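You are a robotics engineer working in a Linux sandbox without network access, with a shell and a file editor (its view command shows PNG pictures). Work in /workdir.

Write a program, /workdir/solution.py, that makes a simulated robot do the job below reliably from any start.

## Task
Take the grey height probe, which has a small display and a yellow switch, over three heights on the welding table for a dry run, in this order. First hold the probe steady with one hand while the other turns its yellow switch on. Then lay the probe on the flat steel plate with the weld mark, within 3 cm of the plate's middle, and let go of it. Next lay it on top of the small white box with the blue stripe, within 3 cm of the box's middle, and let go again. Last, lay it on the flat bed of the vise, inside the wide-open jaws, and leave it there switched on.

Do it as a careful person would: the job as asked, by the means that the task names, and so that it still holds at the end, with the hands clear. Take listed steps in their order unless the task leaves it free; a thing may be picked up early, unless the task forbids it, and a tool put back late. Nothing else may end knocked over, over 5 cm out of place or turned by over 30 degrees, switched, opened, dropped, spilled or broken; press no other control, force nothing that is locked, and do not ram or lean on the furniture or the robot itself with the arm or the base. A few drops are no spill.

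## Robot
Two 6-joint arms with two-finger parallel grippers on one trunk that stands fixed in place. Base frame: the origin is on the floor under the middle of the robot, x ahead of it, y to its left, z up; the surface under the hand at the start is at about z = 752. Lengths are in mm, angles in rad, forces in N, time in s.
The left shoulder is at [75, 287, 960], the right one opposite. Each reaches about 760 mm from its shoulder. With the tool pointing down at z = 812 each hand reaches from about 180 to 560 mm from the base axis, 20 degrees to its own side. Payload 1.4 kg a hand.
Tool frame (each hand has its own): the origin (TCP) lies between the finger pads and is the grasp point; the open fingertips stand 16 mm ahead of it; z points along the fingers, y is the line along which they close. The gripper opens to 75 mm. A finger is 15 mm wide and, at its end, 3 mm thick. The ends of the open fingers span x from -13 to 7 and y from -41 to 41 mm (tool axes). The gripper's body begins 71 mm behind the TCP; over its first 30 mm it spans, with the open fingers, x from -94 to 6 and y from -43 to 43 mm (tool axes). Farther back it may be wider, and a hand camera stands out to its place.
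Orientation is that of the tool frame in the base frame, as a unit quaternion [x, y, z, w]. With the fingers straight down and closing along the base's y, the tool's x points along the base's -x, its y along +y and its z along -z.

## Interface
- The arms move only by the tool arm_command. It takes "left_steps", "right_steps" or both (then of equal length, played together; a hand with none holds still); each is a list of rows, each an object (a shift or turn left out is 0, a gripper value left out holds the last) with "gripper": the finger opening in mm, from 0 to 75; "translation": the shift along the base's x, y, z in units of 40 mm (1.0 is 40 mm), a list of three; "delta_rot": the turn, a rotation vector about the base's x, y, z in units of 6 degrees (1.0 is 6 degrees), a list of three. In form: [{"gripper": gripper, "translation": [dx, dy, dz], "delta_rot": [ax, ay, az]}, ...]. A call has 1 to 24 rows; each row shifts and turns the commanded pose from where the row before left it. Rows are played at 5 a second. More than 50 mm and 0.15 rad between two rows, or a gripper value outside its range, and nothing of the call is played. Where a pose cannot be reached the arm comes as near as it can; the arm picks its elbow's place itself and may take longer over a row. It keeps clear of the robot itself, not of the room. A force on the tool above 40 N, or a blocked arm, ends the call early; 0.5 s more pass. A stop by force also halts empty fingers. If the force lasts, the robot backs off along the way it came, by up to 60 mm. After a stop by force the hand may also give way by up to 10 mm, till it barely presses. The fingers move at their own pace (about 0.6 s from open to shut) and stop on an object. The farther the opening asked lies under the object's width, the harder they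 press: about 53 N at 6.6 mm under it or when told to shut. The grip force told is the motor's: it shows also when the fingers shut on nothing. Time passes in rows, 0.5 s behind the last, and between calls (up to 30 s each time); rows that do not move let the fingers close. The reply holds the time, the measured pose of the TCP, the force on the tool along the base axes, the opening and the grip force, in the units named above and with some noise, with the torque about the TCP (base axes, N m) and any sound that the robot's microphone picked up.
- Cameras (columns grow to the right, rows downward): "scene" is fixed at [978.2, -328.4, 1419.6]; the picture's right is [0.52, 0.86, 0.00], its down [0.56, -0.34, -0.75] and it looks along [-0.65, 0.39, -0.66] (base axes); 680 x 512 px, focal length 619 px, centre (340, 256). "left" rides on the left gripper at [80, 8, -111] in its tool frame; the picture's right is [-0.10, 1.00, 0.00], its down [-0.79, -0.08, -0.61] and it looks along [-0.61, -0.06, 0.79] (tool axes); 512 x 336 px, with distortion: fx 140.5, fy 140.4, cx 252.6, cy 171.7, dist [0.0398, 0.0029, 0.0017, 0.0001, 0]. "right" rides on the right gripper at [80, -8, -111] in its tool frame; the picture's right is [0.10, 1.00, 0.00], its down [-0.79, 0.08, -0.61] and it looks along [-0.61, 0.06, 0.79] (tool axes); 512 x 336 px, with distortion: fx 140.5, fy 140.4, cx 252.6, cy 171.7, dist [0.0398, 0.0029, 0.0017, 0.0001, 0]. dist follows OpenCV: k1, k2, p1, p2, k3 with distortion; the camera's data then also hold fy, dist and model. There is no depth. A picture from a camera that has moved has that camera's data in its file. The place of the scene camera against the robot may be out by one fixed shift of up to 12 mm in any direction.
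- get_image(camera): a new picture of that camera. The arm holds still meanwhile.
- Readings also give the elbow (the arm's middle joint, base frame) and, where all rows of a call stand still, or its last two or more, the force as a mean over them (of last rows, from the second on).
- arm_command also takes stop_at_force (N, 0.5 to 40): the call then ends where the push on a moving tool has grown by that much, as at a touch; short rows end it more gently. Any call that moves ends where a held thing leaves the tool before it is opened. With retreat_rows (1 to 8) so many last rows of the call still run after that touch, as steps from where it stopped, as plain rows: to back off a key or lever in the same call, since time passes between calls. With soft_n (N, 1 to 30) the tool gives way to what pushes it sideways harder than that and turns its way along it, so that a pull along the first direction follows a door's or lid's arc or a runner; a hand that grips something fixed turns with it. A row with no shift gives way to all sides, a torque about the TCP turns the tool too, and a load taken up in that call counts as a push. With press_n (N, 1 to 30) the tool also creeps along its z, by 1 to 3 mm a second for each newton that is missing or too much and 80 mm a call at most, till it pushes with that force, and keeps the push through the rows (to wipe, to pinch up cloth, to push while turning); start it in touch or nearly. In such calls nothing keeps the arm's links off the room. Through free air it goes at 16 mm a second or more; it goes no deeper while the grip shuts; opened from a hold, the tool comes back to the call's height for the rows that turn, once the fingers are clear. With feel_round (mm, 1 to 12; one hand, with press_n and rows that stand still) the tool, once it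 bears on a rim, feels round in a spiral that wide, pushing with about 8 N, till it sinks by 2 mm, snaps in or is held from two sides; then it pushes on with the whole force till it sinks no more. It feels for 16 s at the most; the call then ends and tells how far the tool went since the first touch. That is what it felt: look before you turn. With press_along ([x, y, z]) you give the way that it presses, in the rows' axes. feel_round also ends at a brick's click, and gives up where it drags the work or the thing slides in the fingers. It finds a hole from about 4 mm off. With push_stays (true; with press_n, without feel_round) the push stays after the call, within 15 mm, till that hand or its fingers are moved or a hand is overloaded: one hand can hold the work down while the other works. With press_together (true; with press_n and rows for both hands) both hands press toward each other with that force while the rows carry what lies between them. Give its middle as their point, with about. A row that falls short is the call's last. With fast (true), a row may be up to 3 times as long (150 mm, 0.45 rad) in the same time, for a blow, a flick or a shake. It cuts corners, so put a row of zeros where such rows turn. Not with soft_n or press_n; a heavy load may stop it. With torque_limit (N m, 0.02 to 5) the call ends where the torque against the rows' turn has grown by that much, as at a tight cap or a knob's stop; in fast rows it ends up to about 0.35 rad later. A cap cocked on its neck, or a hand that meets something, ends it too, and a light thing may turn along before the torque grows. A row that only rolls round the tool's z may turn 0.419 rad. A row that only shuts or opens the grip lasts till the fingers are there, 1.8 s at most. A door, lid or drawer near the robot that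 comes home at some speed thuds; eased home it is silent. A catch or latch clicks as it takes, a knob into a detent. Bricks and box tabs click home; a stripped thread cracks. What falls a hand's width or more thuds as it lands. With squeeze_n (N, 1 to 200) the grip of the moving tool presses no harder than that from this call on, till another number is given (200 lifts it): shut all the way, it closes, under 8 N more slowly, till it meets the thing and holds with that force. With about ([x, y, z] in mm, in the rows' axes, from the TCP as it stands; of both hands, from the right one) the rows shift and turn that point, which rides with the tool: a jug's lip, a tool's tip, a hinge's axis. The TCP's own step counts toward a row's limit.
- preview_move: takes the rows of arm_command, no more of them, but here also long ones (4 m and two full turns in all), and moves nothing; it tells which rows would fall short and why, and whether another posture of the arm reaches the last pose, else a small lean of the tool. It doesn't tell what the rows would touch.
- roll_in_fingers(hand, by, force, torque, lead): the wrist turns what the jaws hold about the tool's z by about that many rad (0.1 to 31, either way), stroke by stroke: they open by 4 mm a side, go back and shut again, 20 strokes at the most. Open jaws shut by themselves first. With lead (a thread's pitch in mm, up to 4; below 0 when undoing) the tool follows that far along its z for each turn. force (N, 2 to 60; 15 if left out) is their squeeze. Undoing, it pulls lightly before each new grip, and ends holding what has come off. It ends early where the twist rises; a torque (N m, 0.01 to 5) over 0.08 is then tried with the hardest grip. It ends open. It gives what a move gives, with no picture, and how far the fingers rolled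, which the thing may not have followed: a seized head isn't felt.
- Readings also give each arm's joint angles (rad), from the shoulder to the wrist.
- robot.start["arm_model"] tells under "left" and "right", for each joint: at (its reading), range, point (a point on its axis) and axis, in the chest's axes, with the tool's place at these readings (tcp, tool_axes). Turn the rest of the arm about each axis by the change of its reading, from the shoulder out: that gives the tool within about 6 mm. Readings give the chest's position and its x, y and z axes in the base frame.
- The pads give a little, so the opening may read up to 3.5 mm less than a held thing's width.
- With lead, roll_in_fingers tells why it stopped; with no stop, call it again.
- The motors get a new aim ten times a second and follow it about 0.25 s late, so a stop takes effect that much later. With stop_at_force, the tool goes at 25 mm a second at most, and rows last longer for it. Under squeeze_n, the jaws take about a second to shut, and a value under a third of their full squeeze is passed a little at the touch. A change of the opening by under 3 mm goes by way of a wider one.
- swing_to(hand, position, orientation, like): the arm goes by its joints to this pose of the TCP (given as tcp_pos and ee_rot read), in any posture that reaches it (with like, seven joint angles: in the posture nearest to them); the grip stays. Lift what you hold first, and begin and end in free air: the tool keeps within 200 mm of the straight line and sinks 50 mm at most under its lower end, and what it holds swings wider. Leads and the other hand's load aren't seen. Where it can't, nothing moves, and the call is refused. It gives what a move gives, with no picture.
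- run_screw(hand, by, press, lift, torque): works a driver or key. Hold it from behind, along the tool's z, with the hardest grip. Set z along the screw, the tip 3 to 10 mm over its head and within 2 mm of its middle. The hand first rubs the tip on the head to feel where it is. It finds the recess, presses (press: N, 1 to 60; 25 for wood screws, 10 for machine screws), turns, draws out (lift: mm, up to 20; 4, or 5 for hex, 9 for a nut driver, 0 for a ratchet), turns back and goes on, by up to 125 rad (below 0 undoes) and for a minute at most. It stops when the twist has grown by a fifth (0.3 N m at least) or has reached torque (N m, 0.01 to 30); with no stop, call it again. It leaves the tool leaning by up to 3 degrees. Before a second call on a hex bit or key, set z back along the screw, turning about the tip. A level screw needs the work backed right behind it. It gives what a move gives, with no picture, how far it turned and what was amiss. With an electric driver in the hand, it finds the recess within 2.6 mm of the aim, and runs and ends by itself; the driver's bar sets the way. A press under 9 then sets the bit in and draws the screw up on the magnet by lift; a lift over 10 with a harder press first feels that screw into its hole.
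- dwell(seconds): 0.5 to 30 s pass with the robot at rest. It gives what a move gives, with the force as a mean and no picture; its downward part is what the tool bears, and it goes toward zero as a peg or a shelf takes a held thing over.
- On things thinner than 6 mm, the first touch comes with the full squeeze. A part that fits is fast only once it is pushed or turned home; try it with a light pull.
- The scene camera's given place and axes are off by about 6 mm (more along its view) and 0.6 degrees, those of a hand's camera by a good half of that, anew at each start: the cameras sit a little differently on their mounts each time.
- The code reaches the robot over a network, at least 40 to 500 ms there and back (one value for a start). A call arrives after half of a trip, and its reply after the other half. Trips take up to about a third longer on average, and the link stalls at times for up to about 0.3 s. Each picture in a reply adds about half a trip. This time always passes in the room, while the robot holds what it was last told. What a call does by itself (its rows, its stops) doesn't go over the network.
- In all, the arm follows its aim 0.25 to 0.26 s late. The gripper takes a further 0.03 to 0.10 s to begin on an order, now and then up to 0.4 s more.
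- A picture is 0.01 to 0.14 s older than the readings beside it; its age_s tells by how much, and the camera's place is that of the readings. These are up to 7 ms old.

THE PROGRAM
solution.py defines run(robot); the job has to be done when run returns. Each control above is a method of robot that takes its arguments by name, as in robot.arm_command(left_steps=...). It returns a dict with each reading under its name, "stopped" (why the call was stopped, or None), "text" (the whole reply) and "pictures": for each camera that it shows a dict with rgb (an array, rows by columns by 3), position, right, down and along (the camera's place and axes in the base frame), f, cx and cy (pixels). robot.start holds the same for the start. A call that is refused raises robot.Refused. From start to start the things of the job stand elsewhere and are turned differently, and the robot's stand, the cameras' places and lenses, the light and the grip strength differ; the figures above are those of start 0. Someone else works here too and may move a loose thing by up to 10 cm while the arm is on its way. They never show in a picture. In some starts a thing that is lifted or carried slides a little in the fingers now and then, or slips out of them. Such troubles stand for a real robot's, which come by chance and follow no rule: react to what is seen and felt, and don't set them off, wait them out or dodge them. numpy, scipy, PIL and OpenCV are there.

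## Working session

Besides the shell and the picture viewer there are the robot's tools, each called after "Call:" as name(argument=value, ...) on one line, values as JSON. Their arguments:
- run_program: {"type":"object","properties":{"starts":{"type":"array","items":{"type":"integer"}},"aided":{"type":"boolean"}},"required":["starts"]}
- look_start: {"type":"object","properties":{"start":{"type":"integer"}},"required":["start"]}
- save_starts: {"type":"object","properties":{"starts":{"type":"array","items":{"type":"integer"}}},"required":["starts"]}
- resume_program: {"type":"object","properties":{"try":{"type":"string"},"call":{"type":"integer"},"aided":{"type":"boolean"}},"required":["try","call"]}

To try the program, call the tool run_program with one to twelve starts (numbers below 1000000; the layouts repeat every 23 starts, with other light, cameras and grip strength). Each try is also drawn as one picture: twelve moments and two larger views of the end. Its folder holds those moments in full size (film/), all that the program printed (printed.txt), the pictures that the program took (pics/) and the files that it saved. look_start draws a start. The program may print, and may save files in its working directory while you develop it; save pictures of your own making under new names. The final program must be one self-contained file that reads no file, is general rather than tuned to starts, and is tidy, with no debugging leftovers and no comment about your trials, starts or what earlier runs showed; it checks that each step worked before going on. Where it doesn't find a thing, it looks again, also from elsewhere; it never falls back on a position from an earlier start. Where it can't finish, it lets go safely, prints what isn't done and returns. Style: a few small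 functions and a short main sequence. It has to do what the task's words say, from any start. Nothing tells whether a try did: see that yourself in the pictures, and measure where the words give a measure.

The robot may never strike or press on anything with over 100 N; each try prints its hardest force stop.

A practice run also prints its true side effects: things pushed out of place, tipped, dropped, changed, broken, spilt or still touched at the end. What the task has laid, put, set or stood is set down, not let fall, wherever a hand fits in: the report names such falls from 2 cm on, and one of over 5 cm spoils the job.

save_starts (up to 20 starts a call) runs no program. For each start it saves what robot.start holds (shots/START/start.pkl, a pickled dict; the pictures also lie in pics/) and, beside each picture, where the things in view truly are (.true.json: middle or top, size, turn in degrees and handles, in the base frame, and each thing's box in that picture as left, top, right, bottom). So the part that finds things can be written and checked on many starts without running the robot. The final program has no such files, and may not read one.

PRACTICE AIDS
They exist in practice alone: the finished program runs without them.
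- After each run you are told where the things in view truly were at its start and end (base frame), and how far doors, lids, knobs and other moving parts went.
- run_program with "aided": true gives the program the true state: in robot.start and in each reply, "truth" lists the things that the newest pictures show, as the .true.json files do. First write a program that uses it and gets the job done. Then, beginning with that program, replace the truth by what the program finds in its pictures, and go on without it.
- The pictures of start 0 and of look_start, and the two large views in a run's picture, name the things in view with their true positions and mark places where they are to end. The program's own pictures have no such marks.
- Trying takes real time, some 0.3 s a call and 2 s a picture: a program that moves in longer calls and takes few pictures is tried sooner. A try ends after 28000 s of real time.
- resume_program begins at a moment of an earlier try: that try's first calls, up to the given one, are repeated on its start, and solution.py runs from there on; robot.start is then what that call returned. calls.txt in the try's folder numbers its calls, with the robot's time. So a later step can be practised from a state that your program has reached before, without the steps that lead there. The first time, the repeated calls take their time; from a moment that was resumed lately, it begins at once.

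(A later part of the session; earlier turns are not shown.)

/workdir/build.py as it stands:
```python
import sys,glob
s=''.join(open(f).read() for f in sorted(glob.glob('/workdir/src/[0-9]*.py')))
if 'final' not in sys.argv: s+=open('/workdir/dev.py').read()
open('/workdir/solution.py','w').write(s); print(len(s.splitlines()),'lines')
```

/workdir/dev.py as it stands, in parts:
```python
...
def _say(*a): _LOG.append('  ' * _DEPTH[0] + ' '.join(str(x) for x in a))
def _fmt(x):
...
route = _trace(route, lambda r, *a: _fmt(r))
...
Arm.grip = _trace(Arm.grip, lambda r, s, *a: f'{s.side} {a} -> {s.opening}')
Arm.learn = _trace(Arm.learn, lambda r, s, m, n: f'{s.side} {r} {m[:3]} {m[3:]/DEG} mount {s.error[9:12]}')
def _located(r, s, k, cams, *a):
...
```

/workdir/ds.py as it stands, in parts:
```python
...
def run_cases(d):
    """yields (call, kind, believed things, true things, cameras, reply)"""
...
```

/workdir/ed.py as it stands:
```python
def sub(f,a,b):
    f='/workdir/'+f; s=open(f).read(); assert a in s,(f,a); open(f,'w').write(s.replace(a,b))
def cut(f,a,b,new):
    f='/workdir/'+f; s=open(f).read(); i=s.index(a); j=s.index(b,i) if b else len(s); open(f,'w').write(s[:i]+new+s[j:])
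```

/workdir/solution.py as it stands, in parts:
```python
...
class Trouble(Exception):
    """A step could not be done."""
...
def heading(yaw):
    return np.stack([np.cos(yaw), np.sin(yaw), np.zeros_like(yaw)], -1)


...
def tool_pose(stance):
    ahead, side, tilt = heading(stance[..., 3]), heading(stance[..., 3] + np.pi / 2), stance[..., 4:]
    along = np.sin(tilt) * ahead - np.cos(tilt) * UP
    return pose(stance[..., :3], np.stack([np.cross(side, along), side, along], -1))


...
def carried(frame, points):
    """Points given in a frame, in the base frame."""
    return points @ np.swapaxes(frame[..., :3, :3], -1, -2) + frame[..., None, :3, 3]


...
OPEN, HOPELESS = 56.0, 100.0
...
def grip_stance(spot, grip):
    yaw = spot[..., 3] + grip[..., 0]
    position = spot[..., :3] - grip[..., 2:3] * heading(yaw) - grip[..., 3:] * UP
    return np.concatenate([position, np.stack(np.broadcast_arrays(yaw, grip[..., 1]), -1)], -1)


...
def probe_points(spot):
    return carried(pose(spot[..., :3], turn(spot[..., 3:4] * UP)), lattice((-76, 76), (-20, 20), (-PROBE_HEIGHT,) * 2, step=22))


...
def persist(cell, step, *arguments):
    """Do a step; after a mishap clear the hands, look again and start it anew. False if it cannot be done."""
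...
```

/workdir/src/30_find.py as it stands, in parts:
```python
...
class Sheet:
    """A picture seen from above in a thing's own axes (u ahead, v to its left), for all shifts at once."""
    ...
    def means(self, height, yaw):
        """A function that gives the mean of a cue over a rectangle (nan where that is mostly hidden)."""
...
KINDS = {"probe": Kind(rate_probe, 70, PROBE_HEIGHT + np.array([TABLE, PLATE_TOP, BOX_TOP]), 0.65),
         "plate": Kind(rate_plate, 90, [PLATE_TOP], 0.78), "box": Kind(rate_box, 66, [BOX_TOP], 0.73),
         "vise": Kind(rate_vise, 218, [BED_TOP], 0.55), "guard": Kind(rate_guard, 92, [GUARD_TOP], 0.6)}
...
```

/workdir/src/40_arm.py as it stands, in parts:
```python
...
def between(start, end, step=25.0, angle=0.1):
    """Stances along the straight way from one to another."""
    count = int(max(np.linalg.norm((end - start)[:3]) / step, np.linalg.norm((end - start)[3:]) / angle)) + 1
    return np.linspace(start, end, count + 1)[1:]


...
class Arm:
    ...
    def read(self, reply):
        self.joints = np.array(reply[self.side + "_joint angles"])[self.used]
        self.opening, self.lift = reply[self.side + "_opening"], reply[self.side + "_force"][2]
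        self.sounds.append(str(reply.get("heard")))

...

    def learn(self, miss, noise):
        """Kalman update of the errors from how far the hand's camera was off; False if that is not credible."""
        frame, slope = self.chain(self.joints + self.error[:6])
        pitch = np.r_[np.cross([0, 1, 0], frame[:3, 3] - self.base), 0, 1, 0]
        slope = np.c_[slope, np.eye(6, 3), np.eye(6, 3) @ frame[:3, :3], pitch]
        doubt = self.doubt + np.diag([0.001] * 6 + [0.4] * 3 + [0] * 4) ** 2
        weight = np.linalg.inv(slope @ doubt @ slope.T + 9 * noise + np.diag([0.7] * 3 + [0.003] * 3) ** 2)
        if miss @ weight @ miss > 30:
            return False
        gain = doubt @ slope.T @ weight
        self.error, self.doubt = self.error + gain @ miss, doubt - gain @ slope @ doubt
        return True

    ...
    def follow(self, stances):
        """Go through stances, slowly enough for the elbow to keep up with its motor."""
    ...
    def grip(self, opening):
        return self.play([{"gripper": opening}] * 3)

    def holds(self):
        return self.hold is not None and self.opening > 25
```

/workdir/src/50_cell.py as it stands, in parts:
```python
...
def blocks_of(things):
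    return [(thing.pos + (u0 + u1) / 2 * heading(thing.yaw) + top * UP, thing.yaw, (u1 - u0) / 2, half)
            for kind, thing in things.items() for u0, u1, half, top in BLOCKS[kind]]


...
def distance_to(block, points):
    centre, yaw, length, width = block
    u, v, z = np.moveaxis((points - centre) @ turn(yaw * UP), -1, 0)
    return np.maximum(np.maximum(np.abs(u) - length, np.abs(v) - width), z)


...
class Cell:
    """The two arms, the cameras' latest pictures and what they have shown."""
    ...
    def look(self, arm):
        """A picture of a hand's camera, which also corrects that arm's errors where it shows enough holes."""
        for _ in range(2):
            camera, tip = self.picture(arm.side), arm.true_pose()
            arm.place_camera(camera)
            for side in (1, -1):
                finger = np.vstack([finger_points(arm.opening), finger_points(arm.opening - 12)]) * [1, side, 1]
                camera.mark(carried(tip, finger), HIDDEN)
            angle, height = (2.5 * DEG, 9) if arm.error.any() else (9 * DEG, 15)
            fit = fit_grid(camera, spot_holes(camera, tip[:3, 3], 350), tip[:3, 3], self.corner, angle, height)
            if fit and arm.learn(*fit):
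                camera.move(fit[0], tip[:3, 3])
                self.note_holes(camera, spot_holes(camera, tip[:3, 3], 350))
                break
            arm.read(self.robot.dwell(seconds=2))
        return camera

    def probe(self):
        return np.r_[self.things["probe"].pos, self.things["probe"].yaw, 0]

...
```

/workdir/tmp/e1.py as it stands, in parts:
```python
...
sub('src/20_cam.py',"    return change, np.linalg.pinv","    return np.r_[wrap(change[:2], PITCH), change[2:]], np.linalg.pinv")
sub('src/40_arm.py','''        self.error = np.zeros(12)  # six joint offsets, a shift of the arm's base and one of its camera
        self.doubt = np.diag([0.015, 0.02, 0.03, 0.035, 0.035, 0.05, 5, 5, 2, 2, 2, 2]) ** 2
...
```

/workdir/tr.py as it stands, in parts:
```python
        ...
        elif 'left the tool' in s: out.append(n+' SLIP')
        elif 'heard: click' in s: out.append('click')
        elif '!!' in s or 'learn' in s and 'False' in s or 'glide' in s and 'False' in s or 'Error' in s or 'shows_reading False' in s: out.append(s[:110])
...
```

View /workdir/tmp/m.png

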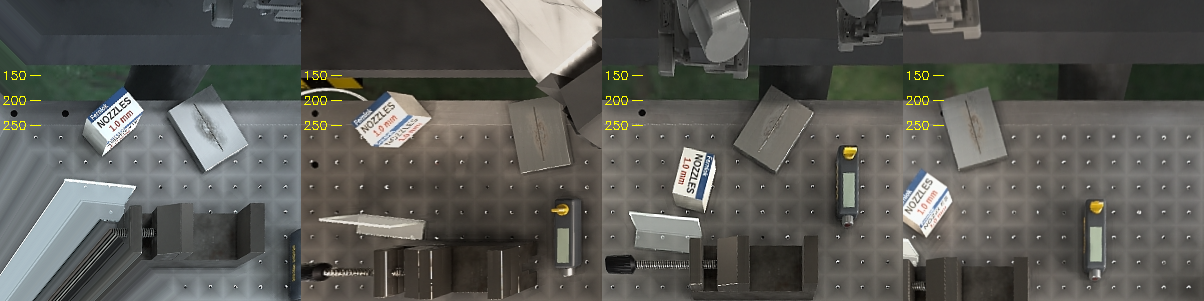

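```bash
cd /workdir; cat > tmp/e.py <<'E'
import sys; sys.path.insert(0,'/workdir')
from ed import *
sub('src/40_arm.py','def learn(self, miss, noise):','def learn(self, miss, noise, gate):')
sub('src/40_arm.py','if miss @ weight @ miss > 30:','if miss @ weight @ miss > gate:')
sub('src/50_cell.py','''        for _ in range(2):
            camera, tip''','''        for gate in (30, 120):  # a surprise is believed only after the arm has had time to come to rest
            camera, tip''')
sub('src/50_cell.py','arm.learn(*fit)','arm.learn(*fit, gate)')
sub('dev.py','lambda r, s, m, n:','lambda r, s, m, n, g:')
sub('build.py',"open('/workdir/solution.py','w')","if 'drop' in sys.argv: s+=open('/workdir/dev_drop.py').read()\nopen('/workdir/solution.py','w')")
E
python3 tmp/e.py; grep -n "learn" t_sim.py replay.py | head; cat > dev_drop.py <<'E'

# ================================================================ practice only: let the probe fall over an edge
import json
_ARMED = []
_travel = travel
def travel(cell, arm, goal, height=0.0):
    if _ARMED and arm.holds():
        kind, out = _ARMED[0]
        corners = route(cell, arm, goal, height)
        path = np.vstack([between(a, b, 3) for a, b in itertools.pairwise([arm.stance, *corners])])
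        middle = path[:, :3] + arm.hold[2] * heading(path[:, 3]); middle[:, 2] = 0
        load = carried(tool_pose(path), carried(np.linalg.inv(tool_pose(grip_stance(np.zeros(5), arm.hold))), probe_points(np.zeros(5)))) * [1, 1, 0]
        block = blocks_of({kind: cell.things[kind]})[0]
        danger = np.flatnonzero((distance_to(block, middle) > 3) & (distance_to(block, load).min(-1) < -3))
        if len(danger):
            k = danger[int(out * (len(danger) - 1))]
            _say('DROP', kind, 'window', len(danger) * 3, 'middle outside by', distance_to(block, middle[k]).round(), _fmt(path[k]))
            arm.lag = np.zeros(6); arm.follow(np.vstack([path[:k:8], path[k]])); arm.grip(OPEN); arm.hold = None; arm.grip(0); _ARMED.clear()
            raise Trouble('dropped on purpose')
    return _travel(cell, arm, goal, height)
def _run(robot):
    cell = Cell(robot)
    persist(cell, find_things)
    rng = np.random.default_rng(int(abs(robot.start['left_tcp_pos'][0]) * 1000))
    mode = rng.choice(json.load(open('/workdir/tmp/modes.json')))
    _say('MODE', mode)
    if mode != 'box in':
        persist(cell, lay_on, 'box')
    _ARMED.append((mode.split()[0], rng.uniform(0.1, 0.9)))
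    print(mode, persist(cell, lay_on, 'box' if mode == 'box in' else 'vise'))
    persist(cell, clear_hands)
E
echo '["box in","box out","vise in","vise in"]' > tmp/modes.json; python3 build.py drop
```

```text
1066 lines
```

Call:
run_program(starts=[70,71,72,73,74,75], aided=true)

```text
start 70: the program ran to its end; ended at 641 s after 179 calls; force stops 0; side effects: probe was dropped, not set down; picture: runs/021_start70/film.png
truly, at the start (base frame, mm): laser height probe middle [679.0, 80.0, 767.0], turned 0.0 degrees; probe switch middle [623.0, 80.0, 789.0], turned to -0.0 degrees (shut 0.0, open 60.0); weld test plate middle [287.0, 16.0, 758.0], turned -166.0 degrees; nozzle box middle [425.0, -220.0, 777.0], turned -68.0 degrees; vise bed top [649.0, -41.0, 802.0], turned -90.0 degrees; pendant enabling button middle [505.0, 295.0, 796.0], slid to -0.0 (shut 0.0, open 3.0); pendant stop button middle [560.0, 271.0, 836.0], slid to 0.0 (shut 0.0, open 6.0); RUN key middle [488.0, 384.0, 812.0], slid to -0.0 (shut 0.0, open 2.0); HOLD key middle [471.0, 406.0, 812.0], slid to -0.0 (shut 0.0, open 2.0); GAS key middle [453.0, 429.0, 812.0], slid to -0.0 (shut 0.0, open 2.0); CLEAR key middle [436.0, 451.0, 812.0], slid to -0.0 (shut 0.0, open 2.0); SPEED key middle [511.0, 402.0, 812.0], slid to -0.0 (shut 0.0, open 2.0); REC key middle [494.0, 424.0, 812.0], slid to -0.0 (shut 0.0, open 2.0); DEL key middle [476.0, 447.0, 812.0], slid to -0.0 (shut 0.0, open 2.0); HOME key middle [459.0, 469.0, 812.0], slid to -0.0 (shut 0.0, open 2.0); RESET key middle [534.0, 420.0, 812.0], slid to -0.0 (shut 0.0, open 2.0)
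truly, at the end (base frame, mm): laser height probe middle [467.0, -161.0, 772.0], turned -60.0 degrees; probe switch middle [459.0, -102.0, 772.0], turned to 0.0 degrees (shut 0.0, open 60.0); weld test plate middle [287.0, 16.0, 758.0], turned -166.0 degrees; nozzle box middle [425.0, -220.0, 777.0], turned -68.0 degrees; vise bed top [649.0, -41.0, 802.0], turned -90.0 degrees; CLEAR key middle [436.0, 451.0, 812.0], slid to -0.0 (shut 0.0, open 2.0); GAS key middle [453.0, 429.0, 812.0], slid to -0.0 (shut 0.0, open 2.0); HOLD key middle [471.0, 406.0, 812.0], slid to -0.0 (shut 0.0, open 2.0); HOME key middle [459.0, 469.0, 812.0], slid to -0.0 (shut 0.0, open 2.0); DEL key middle [476.0, 447.0, 812.0], slid to -0.0 (shut 0.0, open 2.0); RUN key middle [488.0, 384.0, 812.0], slid to -0.0 (shut 0.0, open 2.0); REC key middle [494.0, 424.0, 812.0], slid to -0.0 (shut 0.0, open 2.0); Z plus key middle [482.0, 487.0, 812.0], slid to -0.0 (shut 0.0, open 2.0); SPEED key middle [511.0, 402.0, 812.0], slid to -0.0 (shut 0.0, open 2.0); Y plus key middle [499.0, 464.0, 812.0], slid to -0.0 (shut 0.0, open 2.0); X plus key middle [517.0, 442.0, 812.0], slid to -0.0 (shut 0.0, open 2.0)
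truly, parts that move: probe switch turns from 0 (shut) to 60 (open) degrees: -0 at the start, -0 to -0 on the way, 0 at the end; pendant enabling button slides from 0 (shut) to 3 (open) mm: -0 at the start, -0 to -0 on the way, -0 at the end; pendant stop button slides from 0 (shut) to 6 (open) mm: 0 at the start, 0 to 0 on the way, 0 at the end; RUN key slides from 0 (shut) to 2 (open) mm: -0 at the start, -0 to -0 on the way, -0 at the end; HOLD key slides from 0 (shut) to 2 (open) mm: -0 at the start, -0 to -0 on the way, -0 at the end; GAS key slides from 0 (shut) to 2 (open) mm: -0 at the start, -0 to -0 on the way, -0 at the end; CLEAR key slides from 0 (shut) to 2 (open) mm: -0 at the start, -0 to -0 on the way, -0 at the end; SPEED key slides from 0 (shut) to 2 (open) mm: -0 at the start, -0 to -0 on the way, -0 at the end
Gave up: the probe was not found.
box in False

start 71: the program ran to its end; ended at 1260 s after 355 calls; force stops 0; side effects: probe switch is still touched; picture: runs/021_start71/film.png
truly, at the start (base frame, mm): laser height probe middle [541.0, 196.0, 767.0], turned 0.0 degrees; probe switch middle [486.0, 196.0, 789.0], turned to -0.0 degrees (shut 0.0, open 60.0); weld test plate middle [262.0, 10.0, 758.0], turned 32.0 degrees; nozzle box middle [261.0, -184.0, 777.0], turned 131.0 degrees; vise bed top [492.0, 9.0, 802.0], turned -90.0 degrees; vise screw middle [492.0, -263.0, 821.0], turned to 2700.0 degrees (shut 0.0, open 360.0); clear spatter guard middle [419.0, -219.0, 787.0], turned -96.0 degrees; vise jaw middle [492.0, -85.0, 822.0], slid to 30.0 (shut -70.0, open 36.0); machine vise middle [492.0, -49.0, 798.0], turned -90.0 degrees; pendant enabling button middle [555.0, 345.0, 796.0],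 slid to -0.0 (shut 0.0, open 3.0); pendant stop button middle [610.0, 321.0, 836.0], slid to 0.0 (shut 0.0, open 6.0); RUN key middle [538.0, 434.0, 812.0], slid to -0.0 (shut 0.0, open 2.0); HOLD key middle [521.0, 456.0, 812.0], slid to -0.0 (shut 0.0, open 2.0); GAS key middle [503.0, 479.0, 812.0], slid to -0.0 (shut 0.0, open 2.0); CLEAR key middle [486.0, 501.0, 812.0], slid to -0.0 (shut 0.0, open 2.0); SPEED key middle [561.0, 452.0, 812.0], slid to -0.0 (shut 0.0, open 2.0)
truly, at the end (base frame, mm): laser height probe middle [242.0, -373.0, 908.0], turned 165.0 degrees; probe switch middle [293.0, -387.0, 935.0], turned to 0.0 degrees (shut 0.0, open 60.0); weld test plate middle [262.0, 10.0, 758.0], turned 32.0 degrees; nozzle box middle [252.0, -209.0, 777.0], turned 148.0 degrees; vise bed top [492.0, 9.0, 802.0], turned -90.0 degrees; clear spatter guard middle [419.0, -219.0, 787.0], turned -96.0 degrees; vise screw middle [492.0, -263.0, 821.0], turned to 2700.0 degrees (shut 0.0, open 360.0); RUN key middle [538.0, 434.0, 812.0], slid to -0.0 (shut 0.0, open 2.0); pendant enabling button middle [555.0, 345.0, 796.0], slid to -0.0 (shut 0.0, open 3.0); pendant stop button middle [610.0, 321.0, 836.0], slid to 0.0 (shut 0.0, open 6.0); teach pendant middle [556.0, 489.0, 785.0], turned -142.0 degrees; vise jaw middle [492.0, -85.0, 822.0], slid to 30.0 (shut -70.0, open 36.0); machine vise middle [492.0, -49.0, 798.0], turned -90.0 degrees
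truly, parts that move: probe switch turns from 0 (shut) to 60 (open) degrees: -0 at the start, -0 to 4.5 on the way, 0 at the end; vise screw turns from 0 (shut) to 360 (open) degrees: 2700 at the start, 2700 to 2700 on the way, 2700 at the end; vise jaw slides from -70 (shut) to 36 (open) mm: 30 at the start, 30 to 30 on the way, 30 at the end; pendant enabling button slides from 0 (shut) to 3 (open) mm: -0 at the start, -0 to -0 on the way, -0 at the end; pendant stop button slides from 0 (shut) to 6 (open) mm: 0 at the start, 0 to 0 on the way, 0 at the end; RUN key slides from 0 (shut) to 2 (open) mm: -0 at the start, -0 to -0 on the way, -0 at the end; HOLD key slides from 0 (shut) to 2 (open) mm: -0 at the start, -0 to -0 on the way, -0 at the end; GAS key slides from 0 (shut) to 2 (open) mm: -0 at the start, -0 to -0 on the way, -0 at the end
Gave up: the grip missed the probe.
vise in False

start 72: the program ran to its end; ended at 387 s after 177 calls; force stops 0; side effects: none; picture: runs/021_start72/film.png
truly, at the start (base frame, mm): laser height probe middle [485.0, 226.0, 767.0], turned 0.0 degrees; probe switch middle [430.0, 226.0, 789.0], turned to -0.0 degrees (shut 0.0, open 60.0); weld test plate middle [380.0, 114.0, 758.0], turned 163.0 degrees; nozzle box middle [372.0, -217.0, 777.0], turned -35.0 degrees; vise bed top [603.0, 9.0, 802.0], turned -90.0 degrees; clear spatter guard middle [530.0, -219.0, 787.0], turned -96.0 degrees; vise screw middle [603.0, -263.0, 821.0], turned to 2700.0 degrees (shut 0.0, open 360.0); vise jaw middle [603.0, -85.0, 822.0], slid to 30.0 (shut -70.0, open 36.0); machine vise middle [603.0, -49.0, 798.0], turned -90.0 degrees; CLEAR key middle [586.0, 501.0, 812.0], slid to -0.0 (shut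 0.0, open 2.0); GAS key middle [603.0, 479.0, 812.0], slid to -0.0 (shut 0.0, open 2.0); HOME key middle [609.0, 519.0, 812.0], slid to -0.0 (shut 0.0, open 2.0)
truly, at the end (base frame, mm): laser height probe middle [359.0, -243.0, 817.0], turned -35.0 degrees; probe switch middle [313.0, -211.0, 839.0], turned to 0.0 degrees (shut 0.0, open 60.0); weld test plate middle [380.0, 114.0, 758.0], turned 163.0 degrees; nozzle box middle [360.0, -241.0, 777.0], turned -28.0 degrees; vise bed top [603.0, 9.0, 802.0], turned -90.0 degrees; clear spatter guard middle [530.0, -219.0, 787.0], turned -96.0 degrees; CLEAR key middle [586.0, 501.0, 812.0], slid to -0.0 (shut 0.0, open 2.0); GAS key middle [603.0, 479.0, 812.0], slid to -0.0 (shut 0.0, open 2.0); vise screw middle [603.0, -263.0, 821.0], turned to 2700.0 degrees (shut 0.0, open 360.0); HOLD key middle [621.0, 456.0, 812.0], slid to -0.0 (shut 0.0, open 2.0); HOME key middle [609.0, 519.0, 812.0], slid to -0.0 (shut 0.0, open 2.0); RUN key middle [638.0, 434.0, 812.0], slid to -0.0 (shut 0.0, open 2.0); DEL key middle [626.0, 497.0, 812.0], slid to -0.0 (shut 0.0, open 2.0); REC key middle [644.0, 474.0, 812.0], slid to -0.0 (shut 0.0, open 2.0); pendant enabling button middle [655.0, 345.0, 796.0], slid to -0.0 (shut 0.0, open 3.0); Z plus key middle [631.0, 537.0, 812.0], slid to -0.0 (shut 0.0, open 2.0)
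truly, parts that move: probe switch turns from 0 (shut) to 60 (open) degrees: -0 at the start, -0 to -0 on the way, 0 at the end; vise screw turns from 0 (shut) to 360 (open) degrees: 2700 at the start, 2700 to 2700 on the way, 2700 at the end; vise jaw slides from -70 (shut) to 36 (open) mm: 30 at the start, 30 to 30 on the way, 30 at the end; CLEAR key slides from 0 (shut) to 2 (open) mm: -0 at the start, -0 to -0 on the way, -0 at the end; GAS key slides from 0 (shut) to 2 (open) mm: -0 at the start, -0 to -0 on the way, -0 at the end; HOME key slides from 0 (shut) to 2 (open) mm: -0 at the start, -0 to -0 on the way, -0 at the end; pendant enabling button slides from 0 (shut) to 3 (open) mm: -0 at the start, -0 to -0 on the way, -0 at the end; pendant stop button slides from 0 (shut) to 6 (open) mm: 0 at the start, 0 to 0 on the way, 0 at the end
box in True

start 73: the program ran to its end; ended at 404 s after 184 calls; force stops 0; side effects: none; picture: runs/021_start73/film.png
truly, at the start (base frame, mm): laser height probe middle [616.0, 135.0, 767.0], turned 0.0 degrees; probe switch middle [560.0, 135.0, 789.0], turned to -0.0 degrees (shut 0.0, open 60.0); weld test plate middle [318.0, 0.0, 758.0], turned 87.0 degrees; nozzle box middle [377.0, -184.0, 777.0], turned -153.0 degrees; vise bed top [550.0, -41.0, 802.0], turned -90.0 degrees; vise jaw middle [550.0, -135.0, 822.0], slid to 30.0 (shut -70.0, open 36.0); CLEAR key middle [536.0, 451.0, 812.0], slid to -0.0 (shut 0.0, open 2.0); clear spatter guard middle [477.0, -269.0, 787.0], turned -96.0 degrees; machine vise middle [550.0, -99.0, 798.0], turned -90.0 degrees; GAS key middle [553.0, 429.0, 812.0], slid to -0.0 (shut 0.0, open 2.0); HOME key middle [559.0, 469.0, 812.0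], slid to -0.0 (shut 0.0, open 2.0); DEL key middle [576.0, 447.0, 812.0], slid to -0.0 (shut 0.0, open 2.0); HOLD key middle [571.0, 406.0, 812.0], slid to -0.0 (shut 0.0, open 2.0); Z plus key middle [582.0, 487.0, 812.0], slid to -0.0 (shut 0.0, open 2.0); vise screw middle [550.0, -313.0, 821.0], turned to 2700.0 degrees (shut 0.0, open 360.0); REC key middle [594.0, 424.0, 812.0], slid to -0.0 (shut 0.0, open 2.0)
truly, at the end (base frame, mm): laser height probe middle [551.0, -53.0, 817.0], turned 0.0 degrees; probe switch middle [496.0, -54.0, 839.0], turned to 0.0 degrees (shut 0.0, open 60.0); weld test plate middle [318.0, 0.0, 758.0], turned 87.0 degrees; nozzle box middle [376.0, -185.0, 777.0], turned -153.0 degrees; vise bed top [550.0, -41.0, 802.0], turned -90.0 degrees; clear spatter guard middle [477.0, -269.0, 787.0], turned -96.0 degrees; CLEAR key middle [536.0, 451.0, 812.0], slid to -0.0 (shut 0.0, open 2.0); vise screw middle [550.0, -313.0, 821.0], turned to 2700.0 degrees (shut 0.0, open 360.0); GAS key middle [553.0, 429.0, 812.0], slid to -0.0 (shut 0.0, open 2.0); HOLD key middle [571.0, 406.0, 812.0], slid to -0.0 (shut 0.0, open 2.0); HOME key middle [559.0, 469.0, 812.0], slid to -0.0 (shut 0.0, open 2.0); DEL key middle [576.0, 447.0, 812.0], slid to -0.0 (shut 0.0, open 2.0); RUN key middle [588.0, 384.0, 812.0], slid to -0.0 (shut 0.0, open 2.0); REC key middle [594.0, 424.0, 812.0], slid to -0.0 (shut 0.0, open 2.0); Z plus key middle [582.0, 487.0, 812.0], slid to -0.0 (shut 0.0, open 2.0); Y plus key middle [599.0, 464.0, 812.0], slid to -0.0 (shut 0.0, open 2.0)
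truly, parts that move: probe switch turns from 0 (shut) to 60 (open) degrees: -0 at the start, -0 to -0 on the way, 0 at the end; vise jaw slides from -70 (shut) to 36 (open) mm: 30 at the start, 30 to 30 on the way, 30 at the end; CLEAR key slides from 0 (shut) to 2 (open) mm: -0 at the start, -0 to -0 on the way, -0 at the end; GAS key slides from 0 (shut) to 2 (open) mm: -0 at the start, -0 to -0 on the way, -0 at the end; HOME key slides from 0 (shut) to 2 (open) mm: -0 at the start, -0 to -0 on the way, -0 at the end; DEL key slides from 0 (shut) to 2 (open) mm: -0 at the start, -0 to -0 on the way, -0 at the end; HOLD key slides from 0 (shut) to 2 (open) mm: -0 at the start, -0 to -0 on the way, -0 at the end; Z plus key slides from 0 (shut) to 2 (open) mm: -0 at the start, -0 to -0 on the way, -0 at the end
vise in True

start 74: the program ran to its end; ended at 485 s after 208 calls; force stops 0; side effects: none; picture: runs/021_start74/film.png
truly, at the start (base frame, mm): laser height probe middle [471.0, 141.0, 767.0], turned 0.0 degrees; probe switch middle [415.0, 141.0, 789.0], turned to -0.0 degrees (shut 0.0, open 60.0); weld test plate middle [268.0, 82.0, 758.0], turned -170.0 degrees; nozzle box middle [242.0, -193.0, 777.0], turned 131.0 degrees; vise bed top [526.0, 9.0, 802.0], turned -90.0 degrees; vise jaw middle [526.0, -85.0, 822.0], slid to 30.0 (shut -70.0, open 36.0); clear spatter guard middle [453.0, -219.0, 787.0], turned -96.0 degrees; machine vise middle [526.0, -49.0, 798.0], turned -90.0 degrees; vise screw middle [526.0, -263.0, 821.0], turned to 2700.0 degrees (shut 0.0, open 360.0); pendant enabling button middle [555.0, 345.0, 796.0], slid to -0.0 (shut 0.0, open 3.0); pendant stop button middle [611.0, 321.0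, 836.0], slid to 0.0 (shut 0.0, open 6.0); RUN key middle [538.0, 434.0, 812.0], slid to -0.0 (shut 0.0, open 2.0); HOLD key middle [521.0, 456.0, 812.0], slid to -0.0 (shut 0.0, open 2.0); GAS key middle [503.0, 479.0, 812.0], slid to -0.0 (shut 0.0, open 2.0); CLEAR key middle [486.0, 501.0, 812.0], slid to -0.0 (shut 0.0, open 2.0); SPEED key middle [561.0, 452.0, 812.0], slid to -0.0 (shut 0.0, open 2.0)
truly, at the end (base frame, mm): laser height probe middle [530.0, -7.0, 817.0], turned 0.0 degrees; probe switch middle [475.0, -7.0, 839.0], turned to 0.0 degrees (shut 0.0, open 60.0); weld test plate middle [268.0, 82.0, 758.0], turned -170.0 degrees; nozzle box middle [242.0, -193.0, 777.0], turned 131.0 degrees; vise bed top [526.0, 9.0, 802.0], turned -90.0 degrees; CLEAR key middle [486.0, 501.0, 812.0], slid to -0.0 (shut 0.0, open 2.0); GAS key middle [503.0, 479.0, 812.0], slid to -0.0 (shut 0.0, open 2.0); HOLD key middle [521.0, 456.0, 812.0], slid to -0.0 (shut 0.0, open 2.0); clear spatter guard middle [453.0, -219.0, 787.0], turned -96.0 degrees; RUN key middle [538.0, 434.0, 812.0], slid to -0.0 (shut 0.0, open 2.0); HOME key middle [509.0, 519.0, 812.0], slid to -0.0 (shut 0.0, open 2.0); vise screw middle [526.0, -263.0, 821.0], turned to 2700.0 degrees (shut 0.0, open 360.0); DEL key middle [526.0, 497.0, 812.0], slid to -0.0 (shut 0.0, open 2.0); REC key middle [544.0, 474.0, 812.0], slid to -0.0 (shut 0.0, open 2.0); pendant enabling button middle [555.0, 345.0, 796.0], slid to -0.0 (shut 0.0, open 3.0); SPEED key middle [561.0, 452.0, 812.0], slid to -0.0 (shut 0.0, open 2.0)
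truly, parts that move: probe switch turns from 0 (shut) to 60 (open) degrees: -0 at the start, -0 to -0 on the way, 0 at the end; vise jaw slides from -70 (shut) to 36 (open) mm: 30 at the start, 30 to 30 on the way, 30 at the end; vise screw turns from 0 (shut) to 360 (open) degrees: 2700 at the start, 2700 to 2700 on the way, 2700 at the end; pendant enabling button slides from 0 (shut) to 3 (open) mm: -0 at the start, -0 to -0 on the way, -0 at the end; pendant stop button slides from 0 (shut) to 6 (open) mm: 0 at the start, 0 to 0 on the way, 0 at the end; RUN key slides from 0 (shut) to 2 (open) mm: -0 at the start, -0 to -0 on the way, -0 at the end; HOLD key slides from 0 (shut) to 2 (open) mm: -0 at the start, -0 to -0 on the way, -0 at the end; GAS key slides from 0 (shut) to 2 (open) mm: -0 at the start, -0 to -0 on the way, -0 at the end
box out True

start 75: the program ran to its end; ended at 1352 s after 372 calls; force stops 0; side effects: probe was dropped, not set down; picture: runs/021_start75/film.png
truly, at the start (base frame, mm): laser height probe middle [504.0, 49.0, 767.0], turned 0.0 degrees; probe switch middle [448.0, 49.0, 789.0], turned to -0.0 degrees (shut 0.0, open 60.0); weld test plate middle [321.0, 14.0, 758.0], turned -53.0 degrees; nozzle box middle [355.0, -292.0, 777.0], turned 158.0 degrees; vise bed top [545.0, -158.0, 802.0], turned -90.0 degrees; GAS key middle [453.0, 429.0, 812.0], slid to -0.0 (shut 0.0, open 2.0); HOLD key middle [471.0, 406.0, 812.0], slid to -0.0 (shut 0.0, open 2.0); CLEAR key middle [436.0, 451.0, 812.0], slid to -0.0 (shut 0.0, open 2.0); RUN key middle [488.0, 384.0, 812.0], slid to -0.0 (shut 0.0, open 2.0); pendant enabling button middle [505.0, 295.0, 796.0], slid to -0.0 (shut 0.0,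 open 3.0); DEL key middle [476.0, 447.0, 812.0], slid to -0.0 (shut 0.0, open 2.0); REC key middle [494.0, 424.0, 812.0], slid to -0.0 (shut 0.0, open 2.0); HOME key middle [459.0, 469.0, 812.0], slid to -0.0 (shut 0.0, open 2.0); SPEED key middle [511.0, 402.0, 812.0], slid to -0.0 (shut 0.0, open 2.0); pendant stop button middle [560.0, 271.0, 836.0], slid to 0.0 (shut 0.0, open 6.0); Y plus key middle [499.0, 464.0, 812.0], slid to -0.0 (shut 0.0, open 2.0)
truly, at the end (base frame, mm): laser height probe middle [420.0, -170.0, 776.0], turned -12.0 degrees; probe switch middle [362.0, -158.0, 763.0], turned to 0.0 degrees (shut 0.0, open 60.0); weld test plate middle [321.0, 14.0, 758.0], turned -53.0 degrees; nozzle box middle [355.0, -292.0, 777.0], turned 158.0 degrees; vise bed top [545.0, -158.0, 802.0], turned -90.0 degrees; clear spatter guard middle [472.0, -386.0, 787.0], turned -96.0 degrees; pendant enabling button middle [505.0, 295.0, 796.0], slid to -0.0 (shut 0.0, open 3.0); vise screw middle [545.0, -430.0, 821.0], turned to 2700.0 degrees (shut 0.0, open 360.0); teach pendant middle [506.0, 438.0, 785.0], turned -142.0 degrees; pendant stop button middle [560.0, 271.0, 836.0], slid to 0.0 (shut 0.0, open 6.0); vise jaw middle [545.0, -252.0, 822.0], slid to 30.0 (shut -70.0, open 36.0); machine vise middle [545.0, -216.0, 798.0], turned -90.0 degrees
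truly, parts that move: probe switch turns from 0 (shut) to 60 (open) degrees: -0 at the start, -0 to -0 on the way, 0 at the end; GAS key slides from 0 (shut) to 2 (open) mm: -0 at the start, -0 to -0 on the way, -0 at the end; HOLD key slides from 0 (shut) to 2 (open) mm: -0 at the start, -0 to -0 on the way, -0 at the end; CLEAR key slides from 0 (shut) to 2 (open) mm: -0 at the start, -0 to -0 on the way, -0 at the end; RUN key slides from 0 (shut) to 2 (open) mm: -0 at the start, -0 to -0 on the way, -0 at the end; pendant enabling button slides from 0 (shut) to 3 (open) mm: -0 at the start, -0 to -0 on the way, -0 at the end; DEL key slides from 0 (shut) to 2 (open) mm: -0 at the start, -0 to -0 on the way, -0 at the end; REC key slides from 0 (shut) to 2 (open) mm: -0 at the start, -0 to -0 on the way, -0 at the end
Gave up: the grip missed the probe.
box out False
```

```bash
cd /workdir; for s in 70 71 72 73 74 75; do echo "== $s"; sed -n '/DROP/,$p' runs/021_start$s/trace.txt | grep -E "DROP|locate probe|TROUBLE|grip .*\(0,\)" | sed 's/^ *//; s/  */ /g; s/ sw .*//' | uniq | head -14 | cut -c1-150; done
```

```text
== 70
DROP box window 24 middle outside by 13.0 [ 455.5 -187. 859.1 -53. 50. ]
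#47 grip left (0,) -> 0.0
TROUBLE dropped on purpose
#57 locate probe (45) False TRUE [ 469.1 -165.4 772. ] -60.0 tilt 90
#57 locate probe () True [ 421.9 -185. 782. ] -166d s=0.66 TRUE [ 469.1 -165.4 772. ] -60.0 tilt 90
TROUBLE the probe is not where it was
#69 locate probe (45) True [ 421.5 -185.1 782. ] -166d s=0.66 TRUE [ 469.1 -165.4 772. ] -60.0 tilt 90
#81 grip right (0,) -> 0.1
TROUBLE the grip missed the probe
#95 locate probe (45) True [ 422.1 -185.5 782. ] -166d s=0.66 TRUE [ 469.1 -165.4 772. ] -60.0 tilt 90
#107 grip right (0,) -> 0.1
TROUBLE the grip missed the probe
#121 locate probe (45) False TRUE [ 469.1 -165.4 772. ] -60.0 tilt 90
#121 locate probe () True [ 422.1 -185.5 782. ] -167d s=0.65 TRUE [ 469.1 -165.4 772. ] -60.0 tilt 90
== 71
DROP vise window 69 middle outside by 15.0 [440.6 -3. 857.9 0. 24. ]
#97 grip right (0,) -> 23.4
TROUBLE dropped on purpose
#106 locate probe (45) False TRUE [ 253.5 -370.9 897. ] 165.0 tilt 15
#106 locate probe () False TRUE [ 253.5 -370.9 897. ] 165.0 tilt 15
#117 locate probe (45) False TRUE [ 249.5 -367.9 909. ] 164.0 tilt 3
#117 locate probe () False TRUE [ 249.5 -367.9 909. ] 164.0 tilt 3
#124 locate probe (45) False TRUE [ 246.5 -368.9 905. ] 165.0 tilt 4
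#124 locate probe () False TRUE [ 246.5 -368.9 905. ] 165.0 tilt 4
#131 locate probe (45) True [ 231. -185.6 800. ] 60d s=0.86 TRUE [ 249.5 -367.9 909. ] 165.0 tilt 4
#142 grip left (0,) -> 0.0
TROUBLE the grip missed the probe
#156 locate probe (45) False TRUE [ 251.5 -367.9 906. ] 164.0 tilt 5
#156 locate probe () False TRUE [ 251.5 -367.9 906. ] 164.0 tilt 5
== 72
DROP box window 18 middle outside by 16.0 [ 400.4 -178.5 864.1 -35. 50. ]
#53 grip left (0,) -> 0.0
TROUBLE dropped on purpose
#62 locate probe (45) False TRUE [ 413.3 -171.8 767. ] -26.0 tilt 0
#62 locate probe () True [ 412.9 -170.9 782. ] -26d s=1.24 TRUE [ 413.3 -171.8 767. ] -26.0 tilt 0
TROUBLE the fingers did not get round the probe
#94 locate probe (45) True [ 412.4 -170.7 782. ] -26d s=1.24 TRUE [ 413.3 -171.8 767. ] -26.0 tilt 0
TROUBLE the fingers did not get round the probe
#127 locate probe (45) True [ 413.1 -170.4 782. ] -26d s=1.24 TRUE [ 413.3 -171.8 767. ] -26.0 tilt 0
#144 grip right (0,) -> 39.7
#177 locate probe (45) True [ 363.5 -241.1 832. ] -36d s=0.79 TRUE [ 363.3 -242.8 817. ] -35.0 tilt 0
== 73
DROP vise window 69 middle outside by 41.0 [468.1 -55.3 858.5 0.5 24. ]
#97 grip right (0,) -> 0.0
TROUBLE dropped on purpose
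#106 locate probe (45) False TRUE [449.9 -59.3 792. ] 180.0 tilt 23
#106 locate probe () True [443.1 -51.4 812. ] 160d s=0.79 TRUE [449.9 -59.3 792. ] 180.0 tilt 23
#121 grip right (0,) -> 0.0
TROUBLE the grip missed the probe
#135 locate probe (45) True [414.7 -89.8 782. ] 117d s=1.36 TRUE [415.9 -90.3 767. ] 117.0 tilt 0
#149 grip right (0,) -> 39.5
#184 locate probe (45) True [555.5 -54.5 832. ] 0d s=1.10 TRUE [555.9 -55.3 817. ] 0.0 tilt 0
== 74
DROP box window 75 middle outside by 33.0 [ 284.6 -157.5 858.7 72.5 24. ]
#150 grip right (0,) -> 0.0
TROUBLE dropped on purpose
#158 locate probe (45) False TRUE [ 311.7 -143.1 767. ] -59.0 tilt 0
#158 locate probe () True [ 311.1 -142.5 782. ] -59d s=0.83 TRUE [ 311.7 -143.1 767. ] -59.0 tilt 0
#174 grip left (0,) -> 39.7
#208 locate probe (45) True [533. -9.5 832. ] 0d s=1.15 TRUE [533.7 -10.1 817. ] 0.0 tilt 0
== 75
DROP box window 18 middle outside by 18.0 [ 384.8 -245.9 858.5 -13.1 12. ]
#89 grip right (0,) -> 0.0
TROUBLE dropped on purpose
#97 locate probe (45) False TRUE [ 429.9 -169. 776. ] -12.0 tilt 171
#97 locate probe () False TRUE [ 429.9 -169. 776. ] -12.0 tilt 171
#108 locate probe (45) False TRUE [ 429.9 -169. 776. ] -12.0 tilt 171
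#108 locate probe () False TRUE [ 429.9 -169. 776. ] -12.0 tilt 171
#115 locate probe (45) False TRUE [ 429.9 -169. 776. ] -12.0 tilt 171
#115 locate probe () False TRUE [ 429.9 -169. 776. ] -12.0 tilt 171
#122 locate probe (45) False TRUE [ 429.9 -169. 776. ] -12.0 tilt 171
#122 locate probe () False TRUE [ 429.9 -169. 776. ] -12.0 tilt 171
#129 locate probe (45) True [ 332.6 -285.4 782. ] 72d s=0.74 TRUE [ 429.9 -169. 776. ] -12.0 tilt 171
#143 grip left (0,) -> 0.0
TROUBLE the grip missed the probe
```

View /workdir/runs/021_start71/film.png

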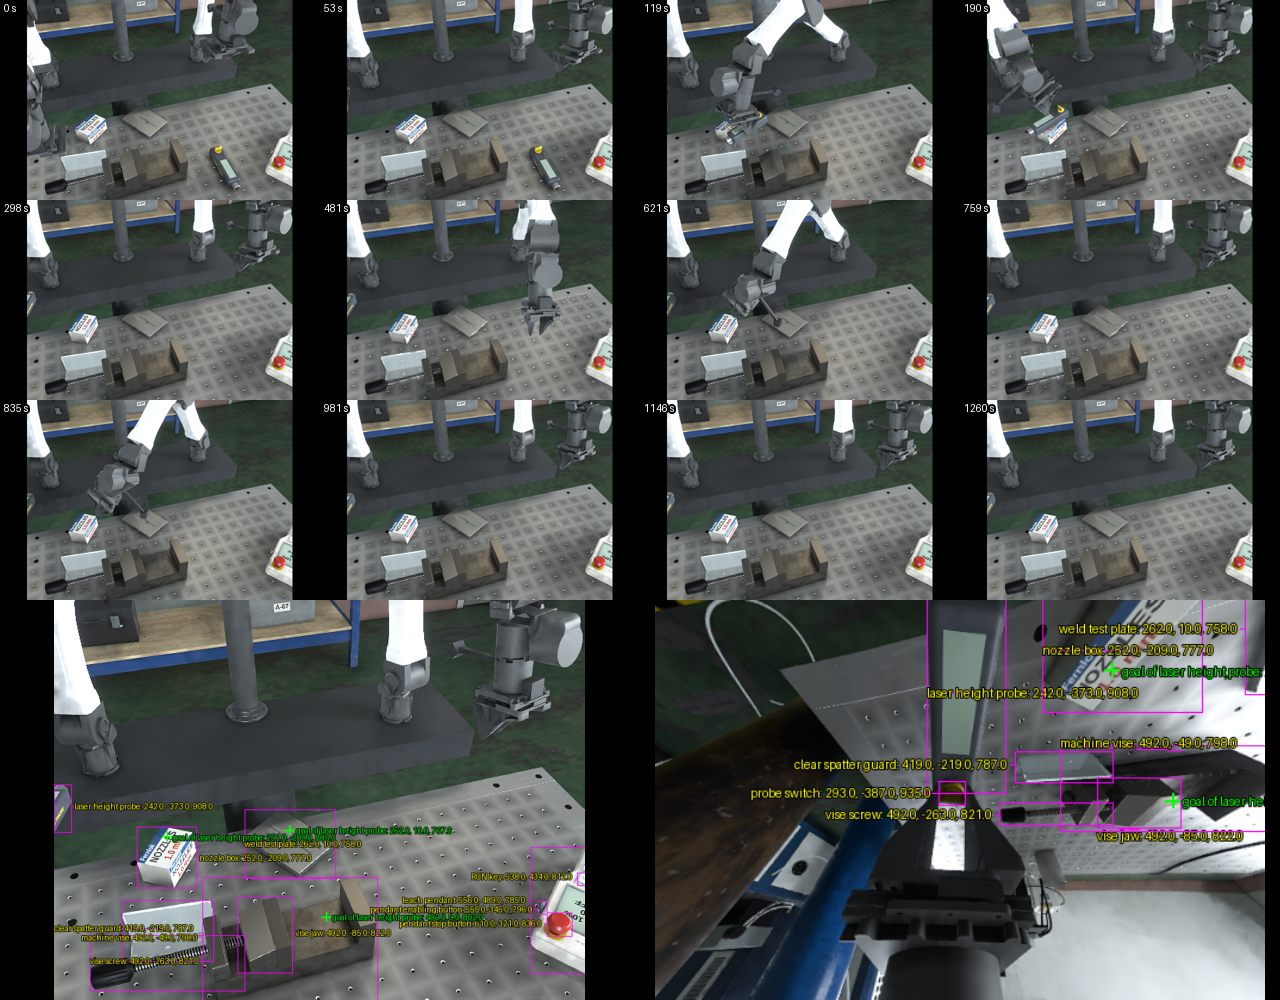

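```bash
cd /workdir; cat > tmp/c.py <<'E'
import pickle,glob,numpy as np,os
for d in sorted(glob.glob('runs/0[12][0-9]_start*')):
    if d<'runs/015' or not os.path.exists(d+'/calls.pkl'): continue
    C=pickle.load(open(d+'/calls.pkl','rb')); C=C[0] if isinstance(C,tuple) else C
    for i,c in enumerate(C):
        if 'left the tool' in str(c[2].get('stopped')):
            side='left' if 'left hand' in c[2]['stopped'] else 'right'
            print(d[5:],i+1,[(k[2].get(side+'_opening'),k[2].get(side+'_finger_force')) for k in C[i-1:i+3] if side+'_opening' in k[2]])
E
python3 tmp/c.py; sed -n '/DROP/,$p' runs/021_start72/trace.txt | grep -E "locate|TROUBLE|take_hold|glide .*False|!!" | sed 's/^ *//; s/  */ /g; s/ sw .*//' | head -22 | cut -c1-160
```

```text
015_start29 147 [(29.7, 0.0), (0.1, 39.5), (25.1, 0.0), (25.1, 0.0)]
015_start29 176 [(39.4, 52.9), (0.1, 40.7), (25.0, 0.1), (25.0, 0.0)]
015_start29 204 [(39.9, 51.3), (0.0, 38.5), (0.0, 38.9)]
016_start43 132 [(29.8, 0.1), (0.0, 41.6), (25.1, 0.1), (25.1, 0.0)]
018_start48 196 [(39.6, 56.7), (0.1, 39.3), (25.0, 0.0), (25.0, 0.3)]
018_start50 45 [(39.9, 0.1), (0.1, 40.3), (25.0, 0.1), (25.0, 0.1)]
018_start50 489 [(0.1, 38.2), (0.1, 38.2), (0.1, 38.3)]
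018_start52 38 [(39.6, 52.9), (0.0, 40.9), (24.9, 0.0), (24.9, 0.0)]
018_start52 67 [(39.7, 52.8), (0.1, 40.2), (24.9, 0.1), (24.9, 0.1)]
018_start55 107 [(39.7, 59.5), (0.0, 43.8), (25.0, 0.1), (25.0, 0.1)]
018_start55 282 [(39.6, 59.2), (0.4, 45.6), (25.1, 0.0), (25.1, 0.0)]
019_start58 205 [(40.7, 0.0), (0.3, 40.3), (24.9, 0.1), (24.9, 0.1)]
019_start61 42 [(41.0, 0.1), (0.2, 41.7), (25.2, 0.0), (25.2, 0.0)]
020_start63 39 [(40.4, 0.0), (0.0, 40.9), (25.2, 0.1), (25.2, 0.1)]
020_start68 184 [(39.5, 58.2), (0.0, 44.7), (0.0, 44.4), (0.0, 44.8)]
TROUBLE dropped on purpose
TROUBLE dropped on purpose
TROUBLE dropped on purpose
#62 locate plate (130) True [384.2 115.2 764. ] 164d s=1.39 TRUE [384.3 114.2 758. ] 163.0 tilt 0
#62 locate box (130) True [ 374.9 -216.3 802. ] -34d s=1.47 TRUE [ 376.3 -216.8 777. ] -34.0 tilt 0
#62 locate probe (45) False TRUE [ 413.3 -171.8 767. ] -26.0 tilt 0
#62 locate probe () True [ 412.9 -170.9 782. ] -26d s=1.24 TRUE [ 413.3 -171.8 767. ] -26.0 tilt 0
#62 take_hold right [ 0. 0. 24.]
#77 glide right [ 391.4 -160.2 774. -26.5 0. ] False miss [ 1.5 -0.7 -34.1] [-0.3 0.2 -0.1]
TROUBLE the fingers did not get round the probe
TROUBLE the fingers did not get round the probe
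TROUBLE the fingers did not get round the probe
TROUBLE the fingers did not get round the probe
#94 locate plate (130) True [384.2 115.2 764. ] -16d s=1.38 TRUE [384.3 114.2 758. ] 163.0 tilt 0
#94 locate box (130) True [ 374.5 -216. 802. ] -34d s=1.47 TRUE [ 376.3 -216.8 777. ] -34.0 tilt 0
#94 locate probe (45) True [ 412.4 -170.7 782. ] -26d s=1.24 TRUE [ 413.3 -171.8 767. ] -26.0 tilt 0
#94 take_hold right [ 0. 12. 0.]
#110 glide right [ 412.4 -170.7 774. -26.5 12. ] False miss [ 1.8 1.1 -33.3] [-0. 0.9 -0.1]
TROUBLE the fingers did not get round the probe
TROUBLE the fingers did not get round the probe
TROUBLE the fingers did not get round the probe
TROUBLE the fingers did not get round the probe
```

```bash
cd /workdir; cat > tmp/b.py <<'E'
import sys; sys.path.insert(0,'/workdir')
from ds import *
def ink(camera, probe):
    top = Sheet(camera, probe.pos, 0, KINDS["probe"].size, 0.5).means(0, probe.yaw)
    return np.min([np.minimum(top("light", *half, 5, 8), top("light", *half, -8, -5)) - top("light", *half, -3, 3) for half in ((-8, 14), (14, 36))])
for d in sorted(glob.glob('runs/019_start*')+glob.glob('runs/020_start*')+glob.glob('runs/018_start*')):
    if d.endswith('018_start50'): continue
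    out=[]; last=0
    L=open(d+'/trace.txt').read(); click=int(L[:L.index('heard: click')].split('#')[-1].split()[0])
    for call,kind,things,true,cams,reply in run_cases(d.split('/')[1]):
        if kind!='probe' or call==last or 'probe' not in things or np.linalg.norm(things['probe'].pos-true['probe'].pos)>8: continue
        last=call; v=[ink(c,things['probe']) for c in cams]
        out.append(('+' if call>click else '-')+'/'.join('n' if np.isnan(x) else f'{100*x:.0f}' for x in v))
    print(d[-2:],' '.join(out),flush=True)
E
OMP_NUM_THREADS=1 python3 tmp/b.py
```

```text
47 --2/-4/n --0/-2/-3 +21/21/7 +18/23/17 +19/20/18 +19/n/11
48 --0/-2/-1 -0/-0/-0 +31/16/-0 +33/n/n +34/n/n +26/n/n +31/6/11
51 --2/-3/-8 --2/-2/-4 +17/21/-1 +19/n/n +20/n/n +17/n/n +18/11/10
52 --0/-2/-4 --1/-1/-5 --1/-1/-6 -0/-1/-0 +16/22/-0 +20/24/18 +13/n/n +14/4/19
53 -0/-1/-7 --1/-1/-4 +19/25/7 +20/28/n +17/22/19 +22/n/n
55 --1/-2/-3 -0/n/-16 -0/n/-10 --0/n/-2 --0/-0/0 +19/22/4 +20/19/8 +19/21/10 +19/21/21 +21/n/n
57 --0/-0/-4 --2/-3/-1 +19/21/17 +22/24/18 +19/13/14 +19/-11/10
49 --1/-1/-2 --1/-2/-3 +24/16/14 +24/22/-3 +21/n/23 +18/n/n
50 --0/-0/-7 -1/-2/-2 +24/25/-1 +25/28/20 +25/25/22 +21/2/n
54 --1/n/-14 -1/-1/-1 +18/20/0 +21/21/15 +19/22/23 +20/n/n
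56 --1/-2/n --0/-2/-1 +19/23/21 +22/19/15 +20/19/19 +14/n/n
58 --1/-2/n -0/-3/-3 +31/19/4 +32/17/6 +28/18/16 +27/19/15 +26/n/n +24/n/n
59 --1/-2/n -0/-3/1 +28/16/9 +28/24/21 +25/17/25 +24/n/n
60 --1/-1/-6 --1/-2/-1 +15/19/11 +16/23/1 +19/n/n +17/n/n
61 --1/-2/-15 --1/-1/-8 --2/-3/-0 +32/20/-0 +28/20/6 +26/-5/18 +20/-5/-2
62 --1/-1/-8 -1/-1/-0 +21/20/0 +21/n/n +21/n/n +24/18/14 +17/-5/5 +22/-5/n
63 --1/-3/-3 --1/-3/-3 --2/-2/-4 +23/20/11 +30/23/21 +25/n/n +16/-6/n
64 --0/0/-1 --2/-3/-5 +32/26/4 +29/n/n +30/24/23 +24/n/n
65 --1/-5/-8 --0/-0/-2 +23/22/22 +21/19/2 +19/22/25 +13/n/n
66 --1/n/n -0/-3/-4 +25/21/1 +23/17/16 +25/14/19 +17/n/7
67 --1/-3/-3 --2/-2/-2 +23/20/21 +26/n/n +25/16/23 +22/-18/5
68 --1/-2/n -0/-1/-3 +22/20/-1 +23/22/18 +25/22/19 +20/11/17 +19/-6/16
69 --1/-9/n --1/-3/0 +22/10/20 +29/12/8 +20/n/18 +20/-10/12
```

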